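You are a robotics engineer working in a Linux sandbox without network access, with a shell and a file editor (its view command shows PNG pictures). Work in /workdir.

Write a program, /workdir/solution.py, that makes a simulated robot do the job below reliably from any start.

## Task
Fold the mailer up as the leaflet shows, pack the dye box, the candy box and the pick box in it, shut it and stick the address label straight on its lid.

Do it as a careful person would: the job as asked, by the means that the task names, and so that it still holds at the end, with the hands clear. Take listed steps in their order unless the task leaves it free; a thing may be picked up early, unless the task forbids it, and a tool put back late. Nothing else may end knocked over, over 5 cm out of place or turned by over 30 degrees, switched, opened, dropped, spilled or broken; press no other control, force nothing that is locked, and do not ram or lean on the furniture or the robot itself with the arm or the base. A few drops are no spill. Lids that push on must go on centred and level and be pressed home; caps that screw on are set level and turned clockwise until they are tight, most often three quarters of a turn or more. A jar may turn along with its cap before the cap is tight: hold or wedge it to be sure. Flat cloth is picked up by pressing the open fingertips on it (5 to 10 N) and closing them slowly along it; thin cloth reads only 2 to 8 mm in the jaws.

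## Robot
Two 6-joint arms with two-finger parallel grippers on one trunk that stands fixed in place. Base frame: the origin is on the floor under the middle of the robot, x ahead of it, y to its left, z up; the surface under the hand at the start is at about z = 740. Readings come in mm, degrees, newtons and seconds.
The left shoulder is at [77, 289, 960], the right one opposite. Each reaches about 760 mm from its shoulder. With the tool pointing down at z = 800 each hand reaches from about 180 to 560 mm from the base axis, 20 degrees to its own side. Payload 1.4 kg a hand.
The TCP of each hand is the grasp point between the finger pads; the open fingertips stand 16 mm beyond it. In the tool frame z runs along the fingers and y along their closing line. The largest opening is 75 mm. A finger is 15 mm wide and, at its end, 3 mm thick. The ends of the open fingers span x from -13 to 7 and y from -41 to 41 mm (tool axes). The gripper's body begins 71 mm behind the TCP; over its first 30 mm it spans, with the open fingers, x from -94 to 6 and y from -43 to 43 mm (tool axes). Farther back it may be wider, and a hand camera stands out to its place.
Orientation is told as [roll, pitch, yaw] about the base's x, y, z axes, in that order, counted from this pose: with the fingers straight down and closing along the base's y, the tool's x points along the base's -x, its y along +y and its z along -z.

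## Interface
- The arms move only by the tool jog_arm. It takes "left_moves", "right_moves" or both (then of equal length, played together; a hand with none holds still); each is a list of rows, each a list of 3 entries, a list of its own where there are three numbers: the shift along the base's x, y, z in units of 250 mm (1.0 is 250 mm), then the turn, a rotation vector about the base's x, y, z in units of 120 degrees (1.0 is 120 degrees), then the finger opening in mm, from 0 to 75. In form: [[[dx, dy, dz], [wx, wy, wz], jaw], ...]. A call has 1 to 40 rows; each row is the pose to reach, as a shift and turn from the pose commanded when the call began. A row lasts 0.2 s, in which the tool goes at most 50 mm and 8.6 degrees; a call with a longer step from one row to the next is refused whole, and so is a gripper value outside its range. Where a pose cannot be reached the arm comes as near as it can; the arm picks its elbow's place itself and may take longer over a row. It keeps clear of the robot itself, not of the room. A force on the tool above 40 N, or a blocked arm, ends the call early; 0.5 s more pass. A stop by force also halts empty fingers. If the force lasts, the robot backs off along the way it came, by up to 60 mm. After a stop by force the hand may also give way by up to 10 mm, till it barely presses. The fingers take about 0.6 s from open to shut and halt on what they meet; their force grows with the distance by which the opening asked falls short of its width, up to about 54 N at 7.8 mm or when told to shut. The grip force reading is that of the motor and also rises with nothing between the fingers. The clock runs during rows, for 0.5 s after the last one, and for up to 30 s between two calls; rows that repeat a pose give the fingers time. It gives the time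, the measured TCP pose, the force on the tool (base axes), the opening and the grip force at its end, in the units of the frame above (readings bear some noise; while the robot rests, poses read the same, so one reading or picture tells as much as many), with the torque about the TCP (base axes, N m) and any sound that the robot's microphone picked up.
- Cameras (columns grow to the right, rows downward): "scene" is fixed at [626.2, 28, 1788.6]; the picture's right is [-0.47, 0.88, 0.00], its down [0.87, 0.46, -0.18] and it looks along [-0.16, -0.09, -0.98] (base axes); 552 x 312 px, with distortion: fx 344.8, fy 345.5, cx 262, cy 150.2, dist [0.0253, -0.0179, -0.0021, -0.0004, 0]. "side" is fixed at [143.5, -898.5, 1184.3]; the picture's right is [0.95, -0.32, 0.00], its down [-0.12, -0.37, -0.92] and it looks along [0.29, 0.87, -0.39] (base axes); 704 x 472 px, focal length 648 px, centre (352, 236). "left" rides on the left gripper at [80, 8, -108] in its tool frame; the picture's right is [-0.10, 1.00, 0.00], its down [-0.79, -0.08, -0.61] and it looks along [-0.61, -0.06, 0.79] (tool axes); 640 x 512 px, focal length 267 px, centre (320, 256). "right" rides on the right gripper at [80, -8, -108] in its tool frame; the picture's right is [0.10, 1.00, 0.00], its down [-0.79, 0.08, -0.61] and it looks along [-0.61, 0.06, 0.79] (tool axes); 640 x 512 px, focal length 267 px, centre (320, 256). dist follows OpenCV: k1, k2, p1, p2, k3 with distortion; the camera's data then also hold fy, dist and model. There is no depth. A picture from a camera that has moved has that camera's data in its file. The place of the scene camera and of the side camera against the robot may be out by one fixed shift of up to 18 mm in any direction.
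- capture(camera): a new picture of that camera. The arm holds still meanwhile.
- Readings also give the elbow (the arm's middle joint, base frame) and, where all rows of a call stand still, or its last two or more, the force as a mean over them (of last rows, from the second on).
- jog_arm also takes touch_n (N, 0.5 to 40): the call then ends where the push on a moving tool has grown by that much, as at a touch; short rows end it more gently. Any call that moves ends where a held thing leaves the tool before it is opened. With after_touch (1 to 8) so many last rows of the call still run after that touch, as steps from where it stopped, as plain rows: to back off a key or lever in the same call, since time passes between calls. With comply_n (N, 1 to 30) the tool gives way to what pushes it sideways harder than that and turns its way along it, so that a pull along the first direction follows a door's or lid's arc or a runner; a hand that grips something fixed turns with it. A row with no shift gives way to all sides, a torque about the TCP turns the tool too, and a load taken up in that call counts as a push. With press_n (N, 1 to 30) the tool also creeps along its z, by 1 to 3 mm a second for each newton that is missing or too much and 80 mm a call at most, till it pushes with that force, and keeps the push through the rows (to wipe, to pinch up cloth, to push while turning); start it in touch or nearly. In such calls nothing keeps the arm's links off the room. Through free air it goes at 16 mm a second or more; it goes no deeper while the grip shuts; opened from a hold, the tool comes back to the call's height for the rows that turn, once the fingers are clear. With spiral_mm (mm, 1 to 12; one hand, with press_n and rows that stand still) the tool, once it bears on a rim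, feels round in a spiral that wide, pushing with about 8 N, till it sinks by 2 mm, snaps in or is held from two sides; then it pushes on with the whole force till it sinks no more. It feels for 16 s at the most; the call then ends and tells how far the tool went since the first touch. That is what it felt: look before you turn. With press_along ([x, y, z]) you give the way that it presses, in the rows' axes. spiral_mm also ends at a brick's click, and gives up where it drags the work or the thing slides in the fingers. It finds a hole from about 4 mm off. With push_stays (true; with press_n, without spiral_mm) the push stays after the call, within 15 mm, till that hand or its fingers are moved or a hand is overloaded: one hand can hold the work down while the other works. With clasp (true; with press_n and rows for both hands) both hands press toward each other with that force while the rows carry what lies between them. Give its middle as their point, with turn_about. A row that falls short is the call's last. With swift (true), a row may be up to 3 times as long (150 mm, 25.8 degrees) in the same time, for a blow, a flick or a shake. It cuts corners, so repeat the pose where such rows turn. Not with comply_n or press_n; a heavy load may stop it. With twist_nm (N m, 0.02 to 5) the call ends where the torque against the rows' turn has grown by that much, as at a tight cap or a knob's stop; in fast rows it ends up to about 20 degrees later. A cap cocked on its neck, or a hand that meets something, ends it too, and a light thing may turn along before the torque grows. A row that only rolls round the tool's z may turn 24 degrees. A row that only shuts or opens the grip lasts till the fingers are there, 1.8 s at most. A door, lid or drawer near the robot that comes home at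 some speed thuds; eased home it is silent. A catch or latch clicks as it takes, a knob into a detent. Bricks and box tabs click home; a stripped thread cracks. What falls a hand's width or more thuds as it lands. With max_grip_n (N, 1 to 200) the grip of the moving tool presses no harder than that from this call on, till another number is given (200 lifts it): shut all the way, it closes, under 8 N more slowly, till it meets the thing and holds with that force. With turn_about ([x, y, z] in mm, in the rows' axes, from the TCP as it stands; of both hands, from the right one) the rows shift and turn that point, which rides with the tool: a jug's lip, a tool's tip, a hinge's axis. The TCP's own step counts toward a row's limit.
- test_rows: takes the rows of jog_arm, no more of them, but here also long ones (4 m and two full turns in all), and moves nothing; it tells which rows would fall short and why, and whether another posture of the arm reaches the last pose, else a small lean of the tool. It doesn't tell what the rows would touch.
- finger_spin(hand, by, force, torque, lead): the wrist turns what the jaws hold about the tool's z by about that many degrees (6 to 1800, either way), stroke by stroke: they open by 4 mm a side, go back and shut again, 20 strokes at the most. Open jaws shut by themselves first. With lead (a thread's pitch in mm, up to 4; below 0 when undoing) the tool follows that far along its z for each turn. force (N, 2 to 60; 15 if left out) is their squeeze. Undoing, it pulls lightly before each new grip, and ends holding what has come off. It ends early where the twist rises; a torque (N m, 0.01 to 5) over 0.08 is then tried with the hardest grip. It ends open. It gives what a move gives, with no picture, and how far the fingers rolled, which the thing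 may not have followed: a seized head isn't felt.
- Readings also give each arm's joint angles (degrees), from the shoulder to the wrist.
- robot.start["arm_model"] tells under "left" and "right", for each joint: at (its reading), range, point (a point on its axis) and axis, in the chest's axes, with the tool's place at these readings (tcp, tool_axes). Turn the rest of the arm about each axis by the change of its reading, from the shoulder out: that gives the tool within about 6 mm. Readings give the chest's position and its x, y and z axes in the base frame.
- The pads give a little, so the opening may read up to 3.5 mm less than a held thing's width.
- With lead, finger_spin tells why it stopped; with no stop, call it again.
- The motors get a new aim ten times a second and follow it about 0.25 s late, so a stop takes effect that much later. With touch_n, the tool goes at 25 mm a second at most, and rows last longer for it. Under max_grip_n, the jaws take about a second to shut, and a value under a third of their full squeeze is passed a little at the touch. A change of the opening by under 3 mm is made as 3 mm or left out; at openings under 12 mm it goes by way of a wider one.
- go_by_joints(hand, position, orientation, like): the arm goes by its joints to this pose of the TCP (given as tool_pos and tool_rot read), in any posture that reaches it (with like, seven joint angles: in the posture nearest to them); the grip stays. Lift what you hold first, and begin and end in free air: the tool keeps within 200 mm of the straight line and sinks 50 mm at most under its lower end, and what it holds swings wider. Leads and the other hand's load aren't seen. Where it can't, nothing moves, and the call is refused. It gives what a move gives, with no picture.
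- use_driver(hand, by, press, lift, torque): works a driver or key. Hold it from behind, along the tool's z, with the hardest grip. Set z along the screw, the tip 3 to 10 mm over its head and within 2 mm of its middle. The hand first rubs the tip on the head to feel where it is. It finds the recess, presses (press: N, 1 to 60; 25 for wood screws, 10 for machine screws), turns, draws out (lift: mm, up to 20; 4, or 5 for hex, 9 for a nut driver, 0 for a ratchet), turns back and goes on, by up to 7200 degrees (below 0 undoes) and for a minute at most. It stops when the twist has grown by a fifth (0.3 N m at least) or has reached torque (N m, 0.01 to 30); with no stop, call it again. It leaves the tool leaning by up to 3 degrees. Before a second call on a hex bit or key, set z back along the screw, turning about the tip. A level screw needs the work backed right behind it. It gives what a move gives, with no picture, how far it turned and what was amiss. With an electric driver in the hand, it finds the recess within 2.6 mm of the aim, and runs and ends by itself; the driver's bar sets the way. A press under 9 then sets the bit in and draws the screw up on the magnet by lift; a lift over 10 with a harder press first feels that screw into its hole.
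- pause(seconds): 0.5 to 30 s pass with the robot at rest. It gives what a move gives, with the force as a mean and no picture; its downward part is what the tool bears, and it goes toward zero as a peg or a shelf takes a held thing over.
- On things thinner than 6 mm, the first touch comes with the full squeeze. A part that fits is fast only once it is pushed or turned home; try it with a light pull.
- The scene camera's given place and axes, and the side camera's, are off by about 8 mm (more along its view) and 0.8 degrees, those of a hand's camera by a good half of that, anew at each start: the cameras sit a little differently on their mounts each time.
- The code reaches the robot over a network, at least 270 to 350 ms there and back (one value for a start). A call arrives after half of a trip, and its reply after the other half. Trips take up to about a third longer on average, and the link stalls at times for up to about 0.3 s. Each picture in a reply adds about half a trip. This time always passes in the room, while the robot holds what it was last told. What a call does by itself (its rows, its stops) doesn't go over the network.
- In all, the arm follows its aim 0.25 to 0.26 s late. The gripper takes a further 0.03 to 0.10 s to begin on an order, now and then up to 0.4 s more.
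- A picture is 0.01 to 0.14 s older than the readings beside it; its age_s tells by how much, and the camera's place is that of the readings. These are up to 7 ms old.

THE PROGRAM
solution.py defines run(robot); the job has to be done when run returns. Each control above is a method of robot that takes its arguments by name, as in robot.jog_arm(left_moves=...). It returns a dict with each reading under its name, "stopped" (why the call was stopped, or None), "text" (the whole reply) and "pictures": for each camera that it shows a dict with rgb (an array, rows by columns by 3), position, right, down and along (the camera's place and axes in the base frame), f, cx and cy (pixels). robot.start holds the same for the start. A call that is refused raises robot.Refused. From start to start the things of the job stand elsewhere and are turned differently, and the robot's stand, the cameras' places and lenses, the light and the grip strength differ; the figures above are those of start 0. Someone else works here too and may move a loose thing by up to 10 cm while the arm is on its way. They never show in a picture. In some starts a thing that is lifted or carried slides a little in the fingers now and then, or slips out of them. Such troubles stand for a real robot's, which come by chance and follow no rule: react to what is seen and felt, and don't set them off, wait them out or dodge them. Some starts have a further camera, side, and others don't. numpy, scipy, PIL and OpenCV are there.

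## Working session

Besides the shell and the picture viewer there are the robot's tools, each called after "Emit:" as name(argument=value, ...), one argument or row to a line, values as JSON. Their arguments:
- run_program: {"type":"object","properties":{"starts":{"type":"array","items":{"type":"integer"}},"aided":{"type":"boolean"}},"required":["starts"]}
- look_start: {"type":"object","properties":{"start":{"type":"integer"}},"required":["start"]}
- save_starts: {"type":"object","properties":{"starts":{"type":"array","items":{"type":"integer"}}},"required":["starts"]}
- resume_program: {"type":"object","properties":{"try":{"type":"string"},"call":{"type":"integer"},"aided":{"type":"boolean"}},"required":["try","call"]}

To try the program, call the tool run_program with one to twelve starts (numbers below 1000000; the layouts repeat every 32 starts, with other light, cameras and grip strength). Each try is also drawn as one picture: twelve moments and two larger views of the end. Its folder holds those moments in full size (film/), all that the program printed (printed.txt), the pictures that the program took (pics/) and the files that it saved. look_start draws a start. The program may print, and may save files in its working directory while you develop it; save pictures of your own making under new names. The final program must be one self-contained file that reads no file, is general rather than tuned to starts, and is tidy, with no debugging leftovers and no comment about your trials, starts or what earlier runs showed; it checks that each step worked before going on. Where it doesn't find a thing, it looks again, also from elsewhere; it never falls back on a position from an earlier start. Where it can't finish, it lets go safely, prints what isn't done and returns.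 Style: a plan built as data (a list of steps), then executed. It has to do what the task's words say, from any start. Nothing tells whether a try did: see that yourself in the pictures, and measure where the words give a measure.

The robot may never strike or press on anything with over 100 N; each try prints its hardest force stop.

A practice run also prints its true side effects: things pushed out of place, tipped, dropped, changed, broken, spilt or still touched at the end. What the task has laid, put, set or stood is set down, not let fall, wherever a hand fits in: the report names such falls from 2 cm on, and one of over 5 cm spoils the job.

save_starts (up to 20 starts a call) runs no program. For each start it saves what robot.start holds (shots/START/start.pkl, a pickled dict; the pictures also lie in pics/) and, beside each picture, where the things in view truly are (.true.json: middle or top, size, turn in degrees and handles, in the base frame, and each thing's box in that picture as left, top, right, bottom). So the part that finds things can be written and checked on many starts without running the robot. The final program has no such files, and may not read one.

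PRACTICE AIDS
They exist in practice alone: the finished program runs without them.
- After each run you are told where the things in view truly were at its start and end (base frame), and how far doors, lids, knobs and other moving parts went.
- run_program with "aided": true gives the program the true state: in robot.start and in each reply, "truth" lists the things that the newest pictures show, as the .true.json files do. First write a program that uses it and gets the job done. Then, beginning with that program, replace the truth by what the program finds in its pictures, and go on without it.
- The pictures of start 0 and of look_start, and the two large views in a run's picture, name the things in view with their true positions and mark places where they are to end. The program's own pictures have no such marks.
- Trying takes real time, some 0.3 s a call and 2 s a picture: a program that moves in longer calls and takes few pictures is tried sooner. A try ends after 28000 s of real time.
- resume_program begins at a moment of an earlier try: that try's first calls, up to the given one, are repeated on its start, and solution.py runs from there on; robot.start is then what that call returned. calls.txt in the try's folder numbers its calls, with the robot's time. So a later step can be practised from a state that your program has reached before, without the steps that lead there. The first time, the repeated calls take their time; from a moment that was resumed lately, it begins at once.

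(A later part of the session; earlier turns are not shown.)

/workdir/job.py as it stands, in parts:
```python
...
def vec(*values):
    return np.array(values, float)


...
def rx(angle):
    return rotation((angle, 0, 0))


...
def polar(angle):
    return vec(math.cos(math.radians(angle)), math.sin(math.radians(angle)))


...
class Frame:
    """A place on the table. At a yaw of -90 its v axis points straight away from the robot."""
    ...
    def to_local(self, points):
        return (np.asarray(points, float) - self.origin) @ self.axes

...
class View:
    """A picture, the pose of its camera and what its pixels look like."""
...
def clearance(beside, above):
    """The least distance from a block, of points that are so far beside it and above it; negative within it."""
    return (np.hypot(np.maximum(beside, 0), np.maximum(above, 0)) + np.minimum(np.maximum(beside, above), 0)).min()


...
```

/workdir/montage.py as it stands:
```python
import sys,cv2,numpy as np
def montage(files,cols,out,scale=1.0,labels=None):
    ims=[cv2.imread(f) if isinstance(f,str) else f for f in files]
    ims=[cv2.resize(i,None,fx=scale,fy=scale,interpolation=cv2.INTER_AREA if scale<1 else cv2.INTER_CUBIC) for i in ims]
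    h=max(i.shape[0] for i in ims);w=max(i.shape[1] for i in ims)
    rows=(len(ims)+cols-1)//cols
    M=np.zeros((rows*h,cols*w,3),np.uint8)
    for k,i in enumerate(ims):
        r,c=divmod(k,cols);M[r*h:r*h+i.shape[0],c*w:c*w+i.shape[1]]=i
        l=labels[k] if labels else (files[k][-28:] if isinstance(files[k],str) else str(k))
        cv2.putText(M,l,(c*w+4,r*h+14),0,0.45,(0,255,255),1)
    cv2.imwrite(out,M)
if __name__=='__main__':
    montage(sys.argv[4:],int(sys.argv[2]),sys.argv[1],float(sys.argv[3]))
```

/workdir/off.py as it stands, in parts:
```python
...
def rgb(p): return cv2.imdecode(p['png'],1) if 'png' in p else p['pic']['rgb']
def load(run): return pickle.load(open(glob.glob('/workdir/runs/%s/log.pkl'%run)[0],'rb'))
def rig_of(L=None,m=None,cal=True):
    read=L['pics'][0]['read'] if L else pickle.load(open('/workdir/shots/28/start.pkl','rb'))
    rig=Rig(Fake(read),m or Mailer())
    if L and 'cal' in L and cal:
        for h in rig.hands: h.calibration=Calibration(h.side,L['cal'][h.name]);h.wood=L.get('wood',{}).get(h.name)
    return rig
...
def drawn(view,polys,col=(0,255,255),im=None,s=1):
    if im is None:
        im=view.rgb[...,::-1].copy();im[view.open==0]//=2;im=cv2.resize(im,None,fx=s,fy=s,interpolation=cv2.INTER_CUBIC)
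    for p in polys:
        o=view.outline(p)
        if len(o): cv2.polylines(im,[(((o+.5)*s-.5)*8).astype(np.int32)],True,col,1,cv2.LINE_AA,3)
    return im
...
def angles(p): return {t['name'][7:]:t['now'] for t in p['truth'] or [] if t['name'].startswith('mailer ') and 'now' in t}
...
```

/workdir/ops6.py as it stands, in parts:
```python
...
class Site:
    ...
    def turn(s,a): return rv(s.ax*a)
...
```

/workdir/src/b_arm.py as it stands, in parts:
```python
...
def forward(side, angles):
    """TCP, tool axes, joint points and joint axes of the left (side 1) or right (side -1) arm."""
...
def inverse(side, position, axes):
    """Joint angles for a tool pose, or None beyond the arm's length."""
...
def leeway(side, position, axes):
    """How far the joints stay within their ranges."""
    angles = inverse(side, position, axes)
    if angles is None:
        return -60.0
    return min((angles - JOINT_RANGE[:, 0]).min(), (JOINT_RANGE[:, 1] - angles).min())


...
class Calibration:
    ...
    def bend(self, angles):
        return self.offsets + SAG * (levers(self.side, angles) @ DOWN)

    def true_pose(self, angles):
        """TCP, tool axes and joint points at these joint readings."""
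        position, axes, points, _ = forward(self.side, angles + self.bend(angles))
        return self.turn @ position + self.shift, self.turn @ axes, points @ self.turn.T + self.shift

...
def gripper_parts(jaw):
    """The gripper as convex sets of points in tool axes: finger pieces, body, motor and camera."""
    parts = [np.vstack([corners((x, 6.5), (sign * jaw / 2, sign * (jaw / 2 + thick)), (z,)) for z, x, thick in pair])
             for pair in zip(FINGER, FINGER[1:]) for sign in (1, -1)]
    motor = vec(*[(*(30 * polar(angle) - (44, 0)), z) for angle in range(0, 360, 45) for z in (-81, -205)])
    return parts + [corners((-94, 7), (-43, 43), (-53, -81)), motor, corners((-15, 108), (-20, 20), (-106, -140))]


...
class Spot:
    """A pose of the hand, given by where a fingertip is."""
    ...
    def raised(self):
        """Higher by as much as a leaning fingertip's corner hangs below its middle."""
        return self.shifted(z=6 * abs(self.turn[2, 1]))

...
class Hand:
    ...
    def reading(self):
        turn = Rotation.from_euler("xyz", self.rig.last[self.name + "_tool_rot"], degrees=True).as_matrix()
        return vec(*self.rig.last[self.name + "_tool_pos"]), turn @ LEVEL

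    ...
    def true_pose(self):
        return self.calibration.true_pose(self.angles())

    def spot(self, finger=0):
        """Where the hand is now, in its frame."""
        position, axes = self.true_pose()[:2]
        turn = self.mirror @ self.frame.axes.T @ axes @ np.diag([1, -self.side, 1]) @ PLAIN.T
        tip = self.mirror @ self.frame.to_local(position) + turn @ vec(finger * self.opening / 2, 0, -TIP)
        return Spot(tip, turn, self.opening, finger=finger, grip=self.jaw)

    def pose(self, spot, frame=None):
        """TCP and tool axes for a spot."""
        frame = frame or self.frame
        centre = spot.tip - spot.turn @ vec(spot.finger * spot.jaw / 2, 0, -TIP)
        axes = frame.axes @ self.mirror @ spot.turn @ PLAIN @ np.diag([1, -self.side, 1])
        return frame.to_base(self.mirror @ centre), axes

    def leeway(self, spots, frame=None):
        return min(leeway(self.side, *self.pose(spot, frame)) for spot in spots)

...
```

View /workdir/v/a.png

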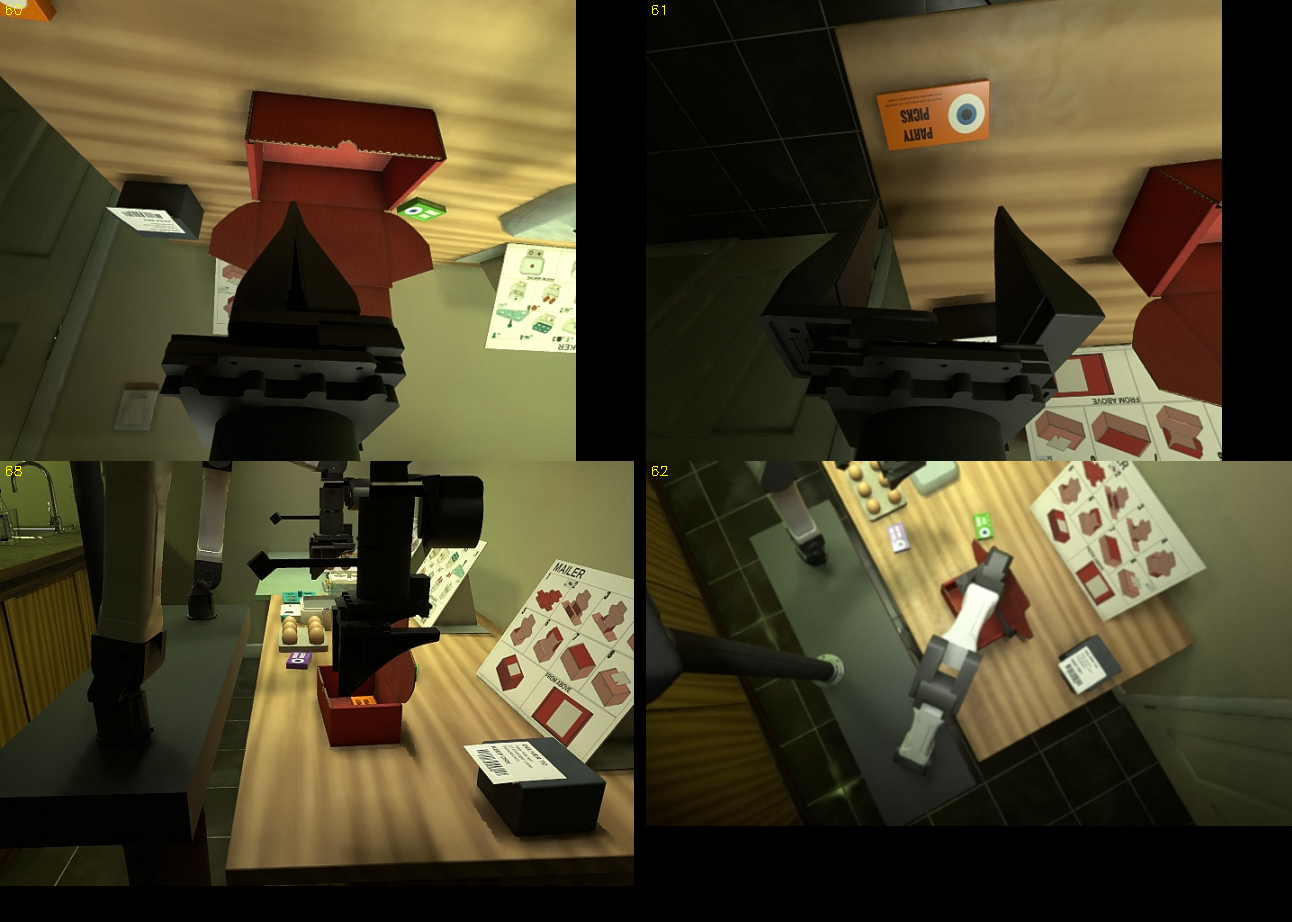

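```bash
cd /workdir; python3 -c "
from off import *
L=load('114_start25');rig=rig_of(L)
fr=Frame(387,-27,-88)
for n in (391,392,393):
    m=[m for m in L['moves'] if m['n']==n][0];rig.last=m['read'];h=rig.right;h.frame=fr
    p,a,J=h.true_pose();print(n,m['read']['right_joint angles'],m['read']['right_tool_rot']);print(fr.to_local(J[2:]).round(0).tolist(),fr.to_local(p)); print(h.spot().turn.round(2).tolist())
print(fr.to_local(L['looks'][-2]['seen'].origin))
"; ls old; grep -n "def pack\|def put_box\|def place" ops*.py old/* | head; python3 - <<'E'
import pickle
s=pickle.load(open('/workdir/shots/28/start.pkl','rb'))
print(s['arm_model']['right'])
E
```

```text
391 [-10.3, -8.3, 0.0, 139.2, 45.1, 104.2, 78.9] [1.3, -14.7, -89.8]
[[255.0, -356.0, 480.0], [301.0, -135.0, 367.0], [302.0, -130.0, 293.0], [302.0, -130.0, 293.0]] [ 306.7 -126.5  120.9]
[[-0.02, 0.96, -0.28], [-1.0, -0.03, -0.01], [-0.02, 0.28, 0.96]]
392 [38.1, 34.0, 0.0, 86.4, 51.0, 75.0, -51.7] [2.4, -17.1, 90.6]
[[159.0, -202.0, 439.0], [16.0, -7.0, 366.0], [10.0, 2.0, 293.0], [10.0, 2.0, 293.0]] [  9.2  -1.3 121.2]
[[0.01, -0.97, 0.26], [1.0, 0.02, 0.02], [-0.02, 0.26, 0.97]]
393 [37.8, 37.7, 0.0, 91.0, 34.3, 75.0, -51.7] [-4.7, -22.0, 92.7]
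[[151.0, -190.0, 429.0], [17.0, -5.0, 322.0], [6.0, 13.0, 251.0], [6.0, 13.0, 251.0]] [-9.6 29.1 80.2]
[[0.02, -0.94, 0.34], [1.0, -0.01, -0.09], [0.09, 0.34, 0.94]]
[2.5 1.5 0. ]
{'at': [18.34, 16.55, 0.0, 91.02, 72.04, 89.54, 17.75], 'range': [[-148.0, 173.0], [-88.0, 118.0], [0.0, 0.0], [2.0, 175.0], [-88.0, 88.0], [2.0, 178.0], [-118.0, 118.0]], 'point': [[60.0, -300.0, -40.9], [79.0, -293.7, 0.0], [79.0, -293.7, 0.0], [150.4, -270.0, 253.1], [389.3, -190.9, 236.3], [427.2, -178.3, 162.6], [389.9, -190.4, 127.0]], 'axis': [[0.0, 0.0, 1.0], [-0.3146, 0.9492, 0.0], [0.0, 0.0, 0.0], [-0.3146, 0.9492, 0.0], [-0.3146, 0.9492, 0.0], [-0.9492, -0.3146, -0.0068], [0.004, 0.0097, -0.9999]], 'slides': [False, False, False, False, False, False, False], 'tcp': [346.4, -189.5, -4.1], 'tool_axes': [[-0.9999, -0.0103, -0.0041], [-0.0103, 0.9999, 0.0097], [0.004, 0.0097, -0.9999]]}grep: old/*: No such file or directory
```

```bash
cd /workdir; python3 -c "
from off import *
L=load('114_start25')
s=rgb(L['pics'][62])[...,::-1].copy()
a=cv2.resize(s[40:280,180:400],None,fx=3.5,fy=3.5,interpolation=cv2.INTER_CUBIC)
b=cv2.imread('runs/114_start25/film/10_833s.png');print(b.shape)
montage([a,b],2,'v/a.png',1,['62','film'])
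"
```

```text
(400, 640, 3)
```

View /workdir/v/a.png

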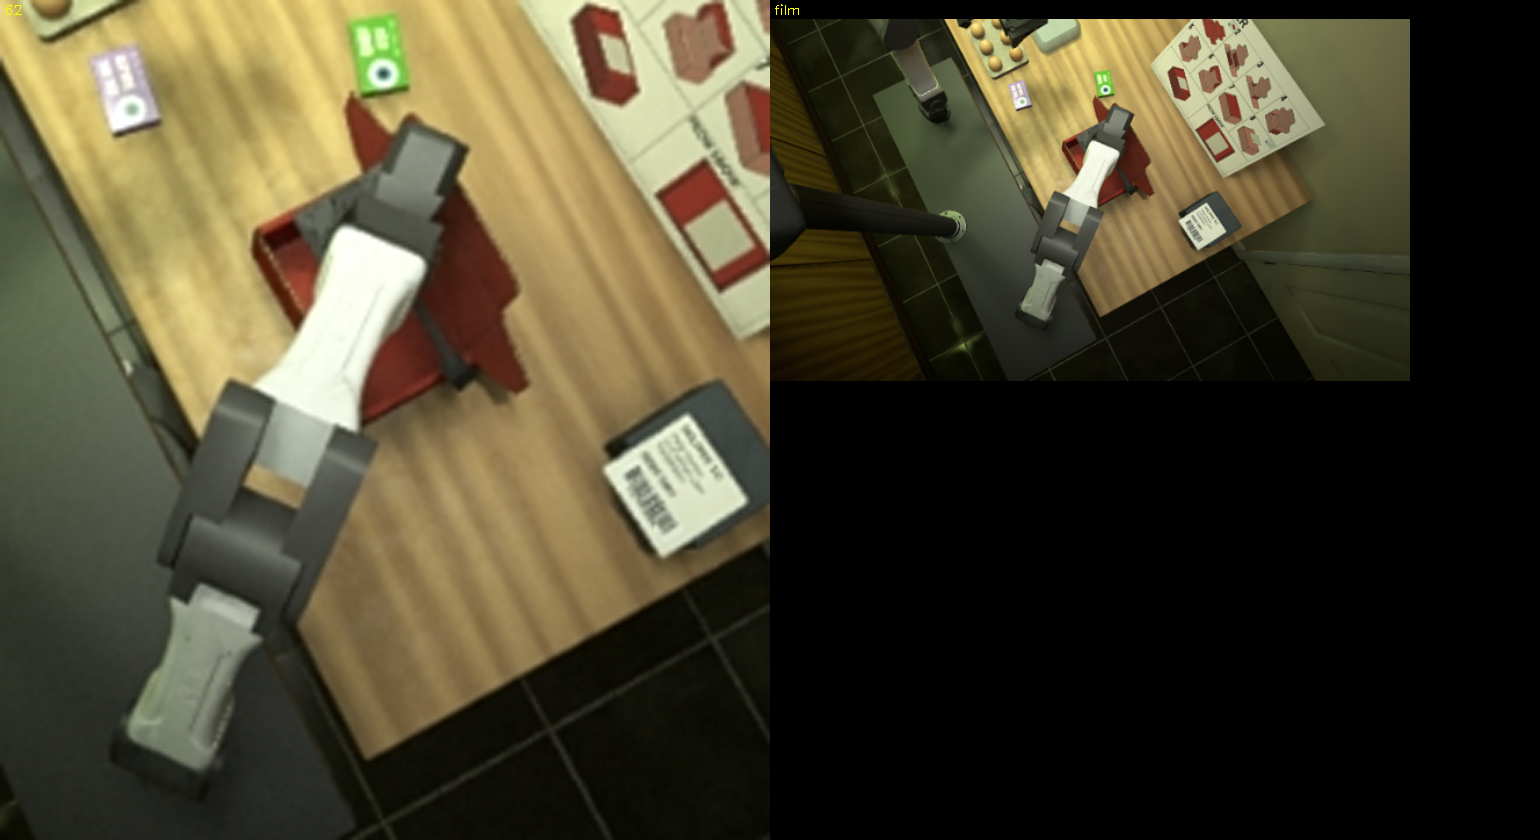

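```bash
cd /workdir; python3 -c "
from off import *
L=load('114_start25');rig=rig_of(L)
ims=[]
for i,box,s in ((68,(280,0,560,280),3),(62,(230,40,370,200),5)):
    p=L['pics'][i];rig.last=p['read'];v=View({**p['pic'],'rgb':rgb(p)});h=rig.right
    pos,a,J=h.true_pose();an=h.angles();ax=h.calibration.turn@forward(-1,an+h.calibration.bend(an))[3][4]
    print(ax,J[4],an)
    im=np.clip(v.rgb[...,::-1].astype(float)**.6*9,0,255).astype(np.uint8);im=cv2.resize(im,None,fx=s,fy=s,interpolation=cv2.INTER_CUBIC)
    e1=np.cross(ax,(0,0,1));e1/=np.linalg.norm(e1);e2=np.cross(ax,e1)
    ring=lambda d,r:np.array([J[4]-ax*d+r*(e1*polar(t)[0]+e2*polar(t)[1]) for t in range(0,360,20)])
    im=drawn(v,[ring(0,30),ring(50,30),ring(90,30),J[1:5],J[1:5][::-1]]+[(g@a.T+pos) for g in gripper_parts(h.opening)[-2:-1]],im=im,s=s)
    ims.append(im[box[1]*s:box[3]*s,box[0]*s:box[2]*s])
montage(ims,2,'v/a.png',.9,['68','62'])
"
```

```text
[-1.   0.1 -0. ] [ 372.8 -341.4 1123. ] [-8.3 10.  99.2 70.9 88.7 -6.9]
[-0.8 -0.6 -0.3] [400.  -32.1 990.8] [ 37.8  37.7  91.   34.3  75.  -51.8]
```

View /workdir/v/a.png

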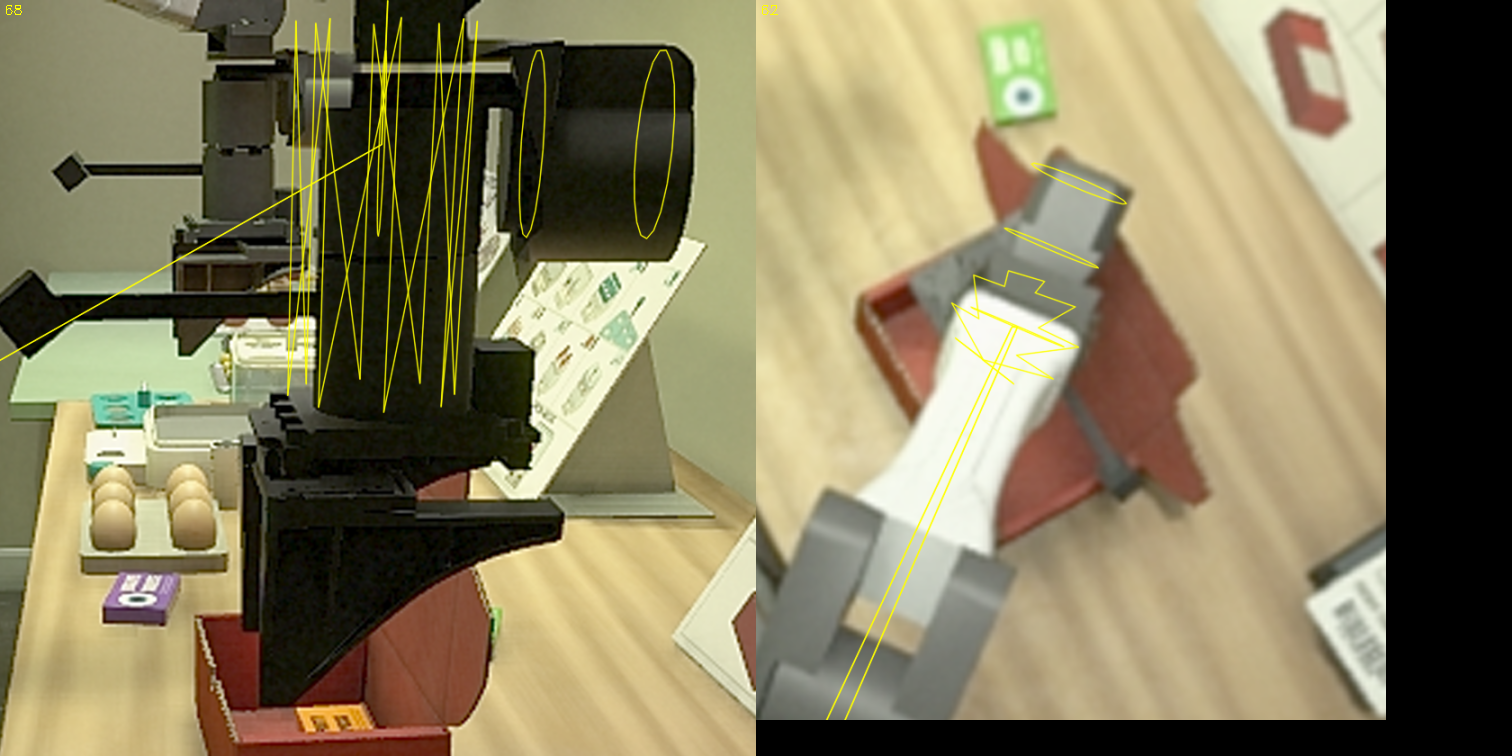

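```bash
cd /workdir; cat dry.py; python3 -c "
from off import *
L=load('114_start25');rig=rig_of(L);ms=L['moves'];h=rig.right
for k,m in enumerate(ms):
    if m['n'] in (381,382,384,385,387,388,389,390,391,392):
        rig.last=m['read'];aim=ms[k+1]['aim']['right'];a=inverse(-1,*aim)
        print(m['n'],a,h.angles()-a,h.reading()[0]-aim[0], [k for k in m['read'] if k[:5] not in('left_','right','chest')])
print([m for m in ms if m['n']==389][0]['read'])
"
```

```text
"""dry run with an ideal robot: reach, clearances, call counts (development only)"""
from off import *
import io,contextlib
class Ideal:
    class Refused(Exception): pass
    def __init__(s,read): s.start=s.r={k:v for k,v in read.items() if k not in('pictures','truth')};s.r['time']=0;s.n=0;s.job=None;s.log=[];s.width=2.2
    def put(s,h,p,R,jaw):
        s.r=dict(s.r);s.r[h+'_tool_pos']=list(p);s.r[h+'_tool_rot']=list(Rotation.from_matrix(R@LEVEL).as_euler('xyz',degrees=True));s.r[h+'_opening']=jaw;s.r['stopped']=None;s.r['heard']='click'
    def jog_arm(s,**k):
        s.n+=1
        for hand in s.job.rig.hands:
            rows=k.get(hand.name+'_moves')
            if not rows: continue
            p0,R0=hand.aim;where=[f.name for f in __import__('traceback').extract_stack() if f.filename.endswith('job.py') and f.name not in('send','call','follow','go','perform')]
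            g,l=arm_solids(hand.other);other=np.vstack([*g,dense(g[-3:],30)]);card=s.job.mailer.surface();prev=(vec(0,0,0),UPRIGHT)
            for d,w,jaw in rows:
                d,W=vec(*d)*250,rotation(vec(*w)*120);p,R=p0+d,W@R0
                if np.linalg.norm(d-prev[0])>50.01 or np.linalg.norm(rotation_vector(W@prev[1].T))>8.6: s.log.append(('STEP',where[-2:],-99))
                prev=d,W;s.r['time']+=.2
                q=inverse(hand.side,p,R);pt,Rt,_=hand.calibration.true_pose(q)
                if leeway(hand.side,p,R)<1.01: s.log.append(('reach '+hand.name[0],where[-2:],leeway(hand.side,p,R)))
                for tag,pts,lim in (('other',other,25),('clutter',s.job.rig.clutter,8),('card',card,10 if where[-1]=='travel' else -99),('slab',SLABP,8)):
                    x=gap(pts,pt,Rt,jaw) if len(pts) else 99
                    if x<lim: s.log.append((tag+' '+hand.name[0],where[-2:],x))
            if 'move_box' in where: width=s.box
            else: width=2.2
            s.put(hand.name,p,R,max(jaw,width) if jaw==0 else jaw)
        s.r['time']+=.9;return s.r
    def go_by_joints(s,**k): s.n+=1;return s.r
    def pause(s,seconds): s.r['time']+=seconds;return s.r
SLABP=corners((166,140,110),range(-450,451,25),(855,))
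job.Rig.shoot=lambda s,h=None:(setattr(s.robot,'n',s.robot.n+1),V())[1]
class V:
    def hide(s,*a): pass
job.locate=lambda views,m,spans,far=False:(m.changed(),1)
_st=job.stroke
def stroke(hand,leaf,angle,top,tilt):
    _st(hand,leaf,angle,top,tilt);hand.rig.mailer.angles[leaf.crease]=18 if angle<6 else 31 if angle<22 else 60
job.stroke=stroke
_tu=job.crease_front_wall
def crease_front_wall(j):
    j.mailer.angles['front wall']=30;_tu(j)
PLAN[6]=(PLAN[6][0],crease_front_wall,())
job.Hand.push=lambda s:vec(0,0,-20)
_ep=job.ear_push
_mb=job.move_box
def move_box(j,hand,name,*a,**k):
    j.rig.robot.box=BOXES[name][1]-1;return _mb(j,hand,name,*a,**k)
job.move_box=move_box
def dry(s,scenes=pickle.load(open('v/scenes.pkl','rb')),last=99):
    r=Ideal(pickle.load(open('/workdir/shots/28/start.pkl','rb')));j=Job(r);r.job=j
    b,j.boxes,j.label,j.table=copy.deepcopy(scenes[s]);j.mailer.put(b);j.rig.clutter=j.table.clutter()
    job.find_box=lambda v,name,c:j.boxes[name];job.find_label=lambda v,c:j.label
    look=job.look_at_leaf
    def look_at_leaf(j,hand,leaf):
        if 'ear' in leaf.crease and hand.other.spot().tip[2]<20 and getattr(j,'seen',None)==leaf.crease: j.mailer.angles[leaf.crease]=87
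        j.seen=leaf.crease if hand.other.spot().tip[2]<20 else None
        return look(j,hand,leaf)
    job.look_at_leaf=look_at_leaf;out=[];t0=time.process_time()
    for h in j.rig.hands: rest(h)
    r.log=[]
    try:
        for i,(title,action,args) in list(enumerate(PLAN))[1:last+1]:
            action(j,*[getattr(j.rig,a,a) for a in args]);worst={}
            for tag,where,x in r.log: k=tag+' '+'/'.join(where);worst[k]=min(worst.get(k,99),x)
            r.log=[]
            if worst: out.append('  %d M%.0f,%.0f,%.0f '%(i,j.mailer.x,j.mailer.y,j.mailer.yaw)+'; '.join('%s %.0f'%kv for kv in worst.items()))
    except Exception as e:
        import traceback;out.append('  FAILED %d %r %s'%(i,e,[f.name+':%d'%f.lineno for f in traceback.extract_tb(e.__traceback__)][1:]))
    job.look_at_leaf=look
    print('==',s,'calls',r.n,'time %.0f cpu %.0f'%(r.r['time'],time.process_time()-t0));print('\n'.join(out),flush=True);return j
if __name__=='__main__':
    for s in sys.argv[1:]: dry(int(s))
381 [-8.1 10.3 99.1 70.8 88.4 -7.7] [ 0.3 -0.4 -0.8 -2.6  0.2  1.4] [14.6 -0.2  3.3] ['stopped', 'time']
382 [ 52.1  -5.7 123.6  42.4 111.1  48.6] [-0.1 -0.  -0.3 -0.3 -0.1 -1.4] [2.1 0.9 2. ] ['stopped', 'time']
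384 [-8.1 10.3 99.1 70.8 88.4 -7.7] [ 0.3 -0.6 -0.1 -2.8  0.1  1.5] [12.   0.6  1.2] ['stopped', 'time']
385 [-13.5   8.4 125.6  46.3  88.4  -0.6] [ 0.8 -0.4 -0.8  0.1 -0.2 -0. ] [6.2 2.6 4. ] ['stopped', 'time']
387 [-12.4  -6.7 142.7  41.  103.1  77.5] [ 1.9  0.6 -1.3  0.1  0.6 -0.5] [7.4 3.5 3.1] ['stopped', 'time']
388 [-12.4   3.6 149.2  24.3 103.1  77.5] [ 1.7 -0.2 -1.4  1.7  1.1  0.9] [4.9 2.  4.6] ['stopped', 'time']
389 [-12.4  10.2 151.2  15.7 103.1  77.5] [ 2.2 -0.6 -1.5  2.1  1.1  1.2] [6.2 3.6 5.3] ['stopped', 'time']
390 [-12.4  10.2 151.2  15.7 103.1  77.5] [ 2.  -0.6 -1.2  1.9  1.1  1.3] [5.  3.1 4.7] ['stopped', 'time']
391 [-12.4  -8.7 140.5  45.3 103.1  77.5] [ 2.1  0.4 -1.3 -0.2  1.1  1.3] [10.1  2.9  3.8] ['stopped', 'time']
392 [ 38.6  33.9  87.5  48.9  75.9 -51.3] [-0.5  0.1 -1.2  2.1 -0.8 -0.4] [-0.6 -2.6  4.3] ['stopped', 'time']
{'stopped': None, 'time': 816.7, 'left_tool_pos': [326.7, 344.1, 953.1], 'left_tool_rot': [-0.1, 0.6, -0.1], 'left_contact_force': [-1.5, -0.1, 0.0], 'left_ft_torque': [0.03, -0.02, 0.01], 'left_opening': 36.2, 'left_gripper_force': 0.1, 'left_joint angles': [-8.1, 10.0, 0.0, 100.0, 70.7, 90.0, -8.1], 'left_elbow': [124.9, 309.2, 1220.0], 'right_tool_pos': [266.8, -336.5, 766.2], 'right_tool_rot': [0.0, -14.5, -89.3], 'right_contact_force': [-0.9, -1.0, 2.0], 'right_ft_torque': [0.05, 0.05, 0.01], 'right_opening': 65.0, 'right_gripper_force': 0.1, 'right_joint angles': [-10.2, 9.6, 0.0, 149.8, 17.8, 104.2, 78.8], 'right_elbow': [122.9, -311.0, 1220.1], "right joints allow a turn about the tool's z of": [30.0, -210.0], 'chest position': [-0.0, 0.2, 960.0], 'chest axes': [[1.0, 0.0, 0.0], [0.0, 1.0, 0.0], [0.0, 0.0, 1.0]]}
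```

```bash
cd /workdir; cat > t.py <<'E'
from off import *
rig=rig_of()
def hullpts(p):
    return np.vstack([np.linspace(a,b,8) for i,a in enumerate(p) for b in p[i+1:]])
def motor(side,pos,ax):
    w=pos-166.3*ax[:,2]-44*ax[:,0];ac=vec(300*side-w[1],w[0]-60,0);d=np.cross(ax[:,2],ac);d/=np.linalg.norm(d)
    e1=ax[:,2];e2=np.cross(d,e1)
    return np.array([w+d*l+34*(e1*polar(t)[0]+e2*polar(t)[1]) for l in (40,70,103) for t in range(0,360,20)])
def clear(h,m,spot):
    h.frame=m;pos,ax=h.pose(spot)
    g=m.to_local(np.vstack([hullpts(p) for p in gripper_parts(spot.jaw)])@ax.T+pos);w=m.to_local(motor(h.side,pos,ax))
    def lid(p): return clearance(57.6-p[:,1],p[:,2]-250)
    front=clearance(np.abs(g[:,1]+59)-1.4,g[:,2]-71);side=clearance(np.abs(np.abs(g[:,0])-100)-5,g[:,2]-74)
    return vec(front,side,lid(g),lid(w),leeway(h.side,pos,ax))
for m in (Frame(387,-27,-88),Frame(330,-60,-95),Frame(450,-60,-90),Frame(400,30,-85)):
  print(m)
  for lean in (22,25,28,31,34):
    for v in (-14,-10,-6):
      print(lean,v,*[np.min([clear(h,m,Spot((0,v,z+5),rx(lean),60).raised()) for z in (3,20,40,60,80,100)],axis=0).round() for h in rig.hands])
E
python3 t.py
```

```text
Frame(x=387, y=-27, yaw=-88)
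22 -14 [11. 40.  7.  9. 42.] [11. 40.  7.  2. 50.]
22 -10 [14. 40.  3.  5. 42.] [14. 40.  3. -3. 50.]
22 -6 [18. 40. -1.  1. 42.] [18. 40. -1. -7. 50.]
25 -14 [ 7. 40. 12. 20. 45.] [ 7. 40. 12. 13. 54.]
25 -10 [11. 40.  8. 16. 45.] [11. 40.  8.  8. 54.]
25 -6 [14. 40.  4. 12. 45.] [14. 40.  4.  4. 53.]
28 -14 [ 3. 40. 17. 32. 49.] [ 3. 40. 17. 24. 57.]
28 -10 [ 7. 40. 13. 27. 48.] [ 7. 40. 13. 20. 57.]
28 -6 [10. 40.  9. 23. 48.] [10. 40.  9. 15. 57.]
31 -14 [ 0. 40. 22. 43. 52.] [ 0. 40. 22. 35. 60.]
31 -10 [ 3. 40. 18. 38. 52.] [ 3. 40. 18. 30. 60.]
31 -6 [ 6. 40. 14. 34. 52.] [ 6. 40. 14. 26. 61.]
34 -14 [-1. 40. 27. 54. 55.] [-1. 40. 27. 46. 57.]
34 -10 [ 0. 40. 23. 49. 55.] [ 0. 40. 23. 41. 58.]
34 -6 [ 3. 40. 19. 45. 55.] [ 3. 40. 19. 37. 58.]
Frame(x=330, y=-60, yaw=-95)
22 -14 [11. 40.  7. 11. 43.] [11. 40.  7. 10. 52.]
22 -10 [14. 40.  3.  6. 43.] [14. 40.  3.  6. 52.]
22 -6 [18. 40. -1.  2. 43.] [18. 40. -1.  1. 52.]
25 -14 [ 7. 40. 12. 22. 46.] [ 7. 40. 12. 22. 50.]
25 -10 [11. 40.  8. 17. 46.] [11. 40.  8. 17. 51.]
25 -6 [14. 40.  4. 13. 46.] [14. 40.  4. 12. 51.]
28 -14 [ 3. 40. 17. 33. 49.] [ 3. 40. 17. 33. 48.]
28 -10 [ 7. 40. 13. 28. 49.] [ 7. 40. 13. 28. 48.]
28 -6 [10. 40.  9. 24. 49.] [10. 40.  9. 24. 49.]
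31 -14 [ 0. 40. 22. 44. 52.] [ 0. 40. 22. 44. 46.]
31 -10 [ 3. 40. 18. 40. 52.] [ 3. 40. 18. 40. 46.]
31 -6 [ 6. 40. 14. 35. 52.] [ 6. 40. 14. 35. 47.]
34 -14 [-1. 40. 27. 55. 55.] [-1. 40. 27. 56. 44.]
34 -10 [ 0. 40. 23. 51. 55.] [ 0. 40. 23. 51. 45.]
34 -6 [ 3. 40. 19. 46. 55.] [ 3. 40. 19. 47. 45.]
Frame(x=450, y=-60, yaw=-90)
22 -14 [11. 40.  7.  5. 31.] [11. 40.  7. -2. 49.]
22 -10 [14. 40.  3.  1. 31.] [14. 40.  3. -7. 48.]
22 -6 [18. 40. -1. -4. 30.] [ 18.  40.  -1. -11.  48.]
25 -14 [ 7. 40. 12. 16. 36.] [ 7. 40. 12.  9. 53.]
25 -10 [11. 40.  8. 12. 36.] [11. 40.  8.  4. 53.]
25 -6 [14. 40.  4.  7. 35.] [14. 40.  4.  0. 52.]
28 -14 [ 3. 40. 17. 27. 41.] [ 3. 40. 17. 19. 57.]
28 -10 [ 7. 40. 13. 23. 40.] [ 7. 40. 13. 15. 57.]
28 -6 [10. 40.  9. 18. 40.] [10. 40.  9. 11. 57.]
31 -14 [ 0. 40. 22. 38. 45.] [ 0. 40. 22. 30. 61.]
31 -10 [ 3. 40. 18. 34. 45.] [ 3. 40. 18. 26. 61.]
31 -6 [ 6. 40. 14. 29. 44.] [ 6. 40. 14. 22. 61.]
34 -14 [-1. 40. 27. 48. 49.] [-1. 40. 27. 41. 63.]
34 -10 [ 0. 40. 23. 44. 49.] [ 0. 40. 23. 37. 64.]
34 -6 [ 3. 40. 19. 40. 49.] [ 3. 40. 19. 32. 65.]
Frame(x=400, y=30, yaw=-85)
22 -14 [11. 40.  7.  6. 47.] [11. 40.  7.  2. 44.]
22 -10 [14. 40.  3.  2. 47.] [14. 40.  3. -2. 44.]
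22 -6 [18. 40. -1. -3. 47.] [18. 40. -1. -6. 43.]
25 -14 [ 7. 40. 12. 17. 50.] [ 7. 40. 12. 13. 48.]
25 -10 [11. 40.  8. 13. 50.] [11. 40.  8.  9. 48.]
25 -6 [14. 40.  4.  9. 50.] [14. 40.  4.  5. 47.]
28 -14 [ 3. 40. 17. 28. 54.] [ 3. 40. 17. 24. 52.]
28 -10 [ 7. 40. 13. 24. 54.] [ 7. 40. 13. 20. 52.]
28 -6 [10. 40.  9. 20. 53.] [10. 40.  9. 16. 51.]
31 -14 [ 0. 40. 22. 40. 57.] [ 0. 40. 22. 35. 56.]
31 -10 [ 3. 40. 18. 35. 57.] [ 3. 40. 18. 31. 56.]
31 -6 [ 6. 40. 14. 31. 57.] [ 6. 40. 14. 27. 55.]
34 -14 [-1. 40. 27. 50. 60.] [-1. 40. 27. 46. 60.]
34 -10 [ 0. 40. 23. 46. 60.] [ 0. 40. 23. 42. 60.]
34 -6 [ 3. 40. 19. 42. 60.] [ 3. 40. 19. 37. 59.]
```

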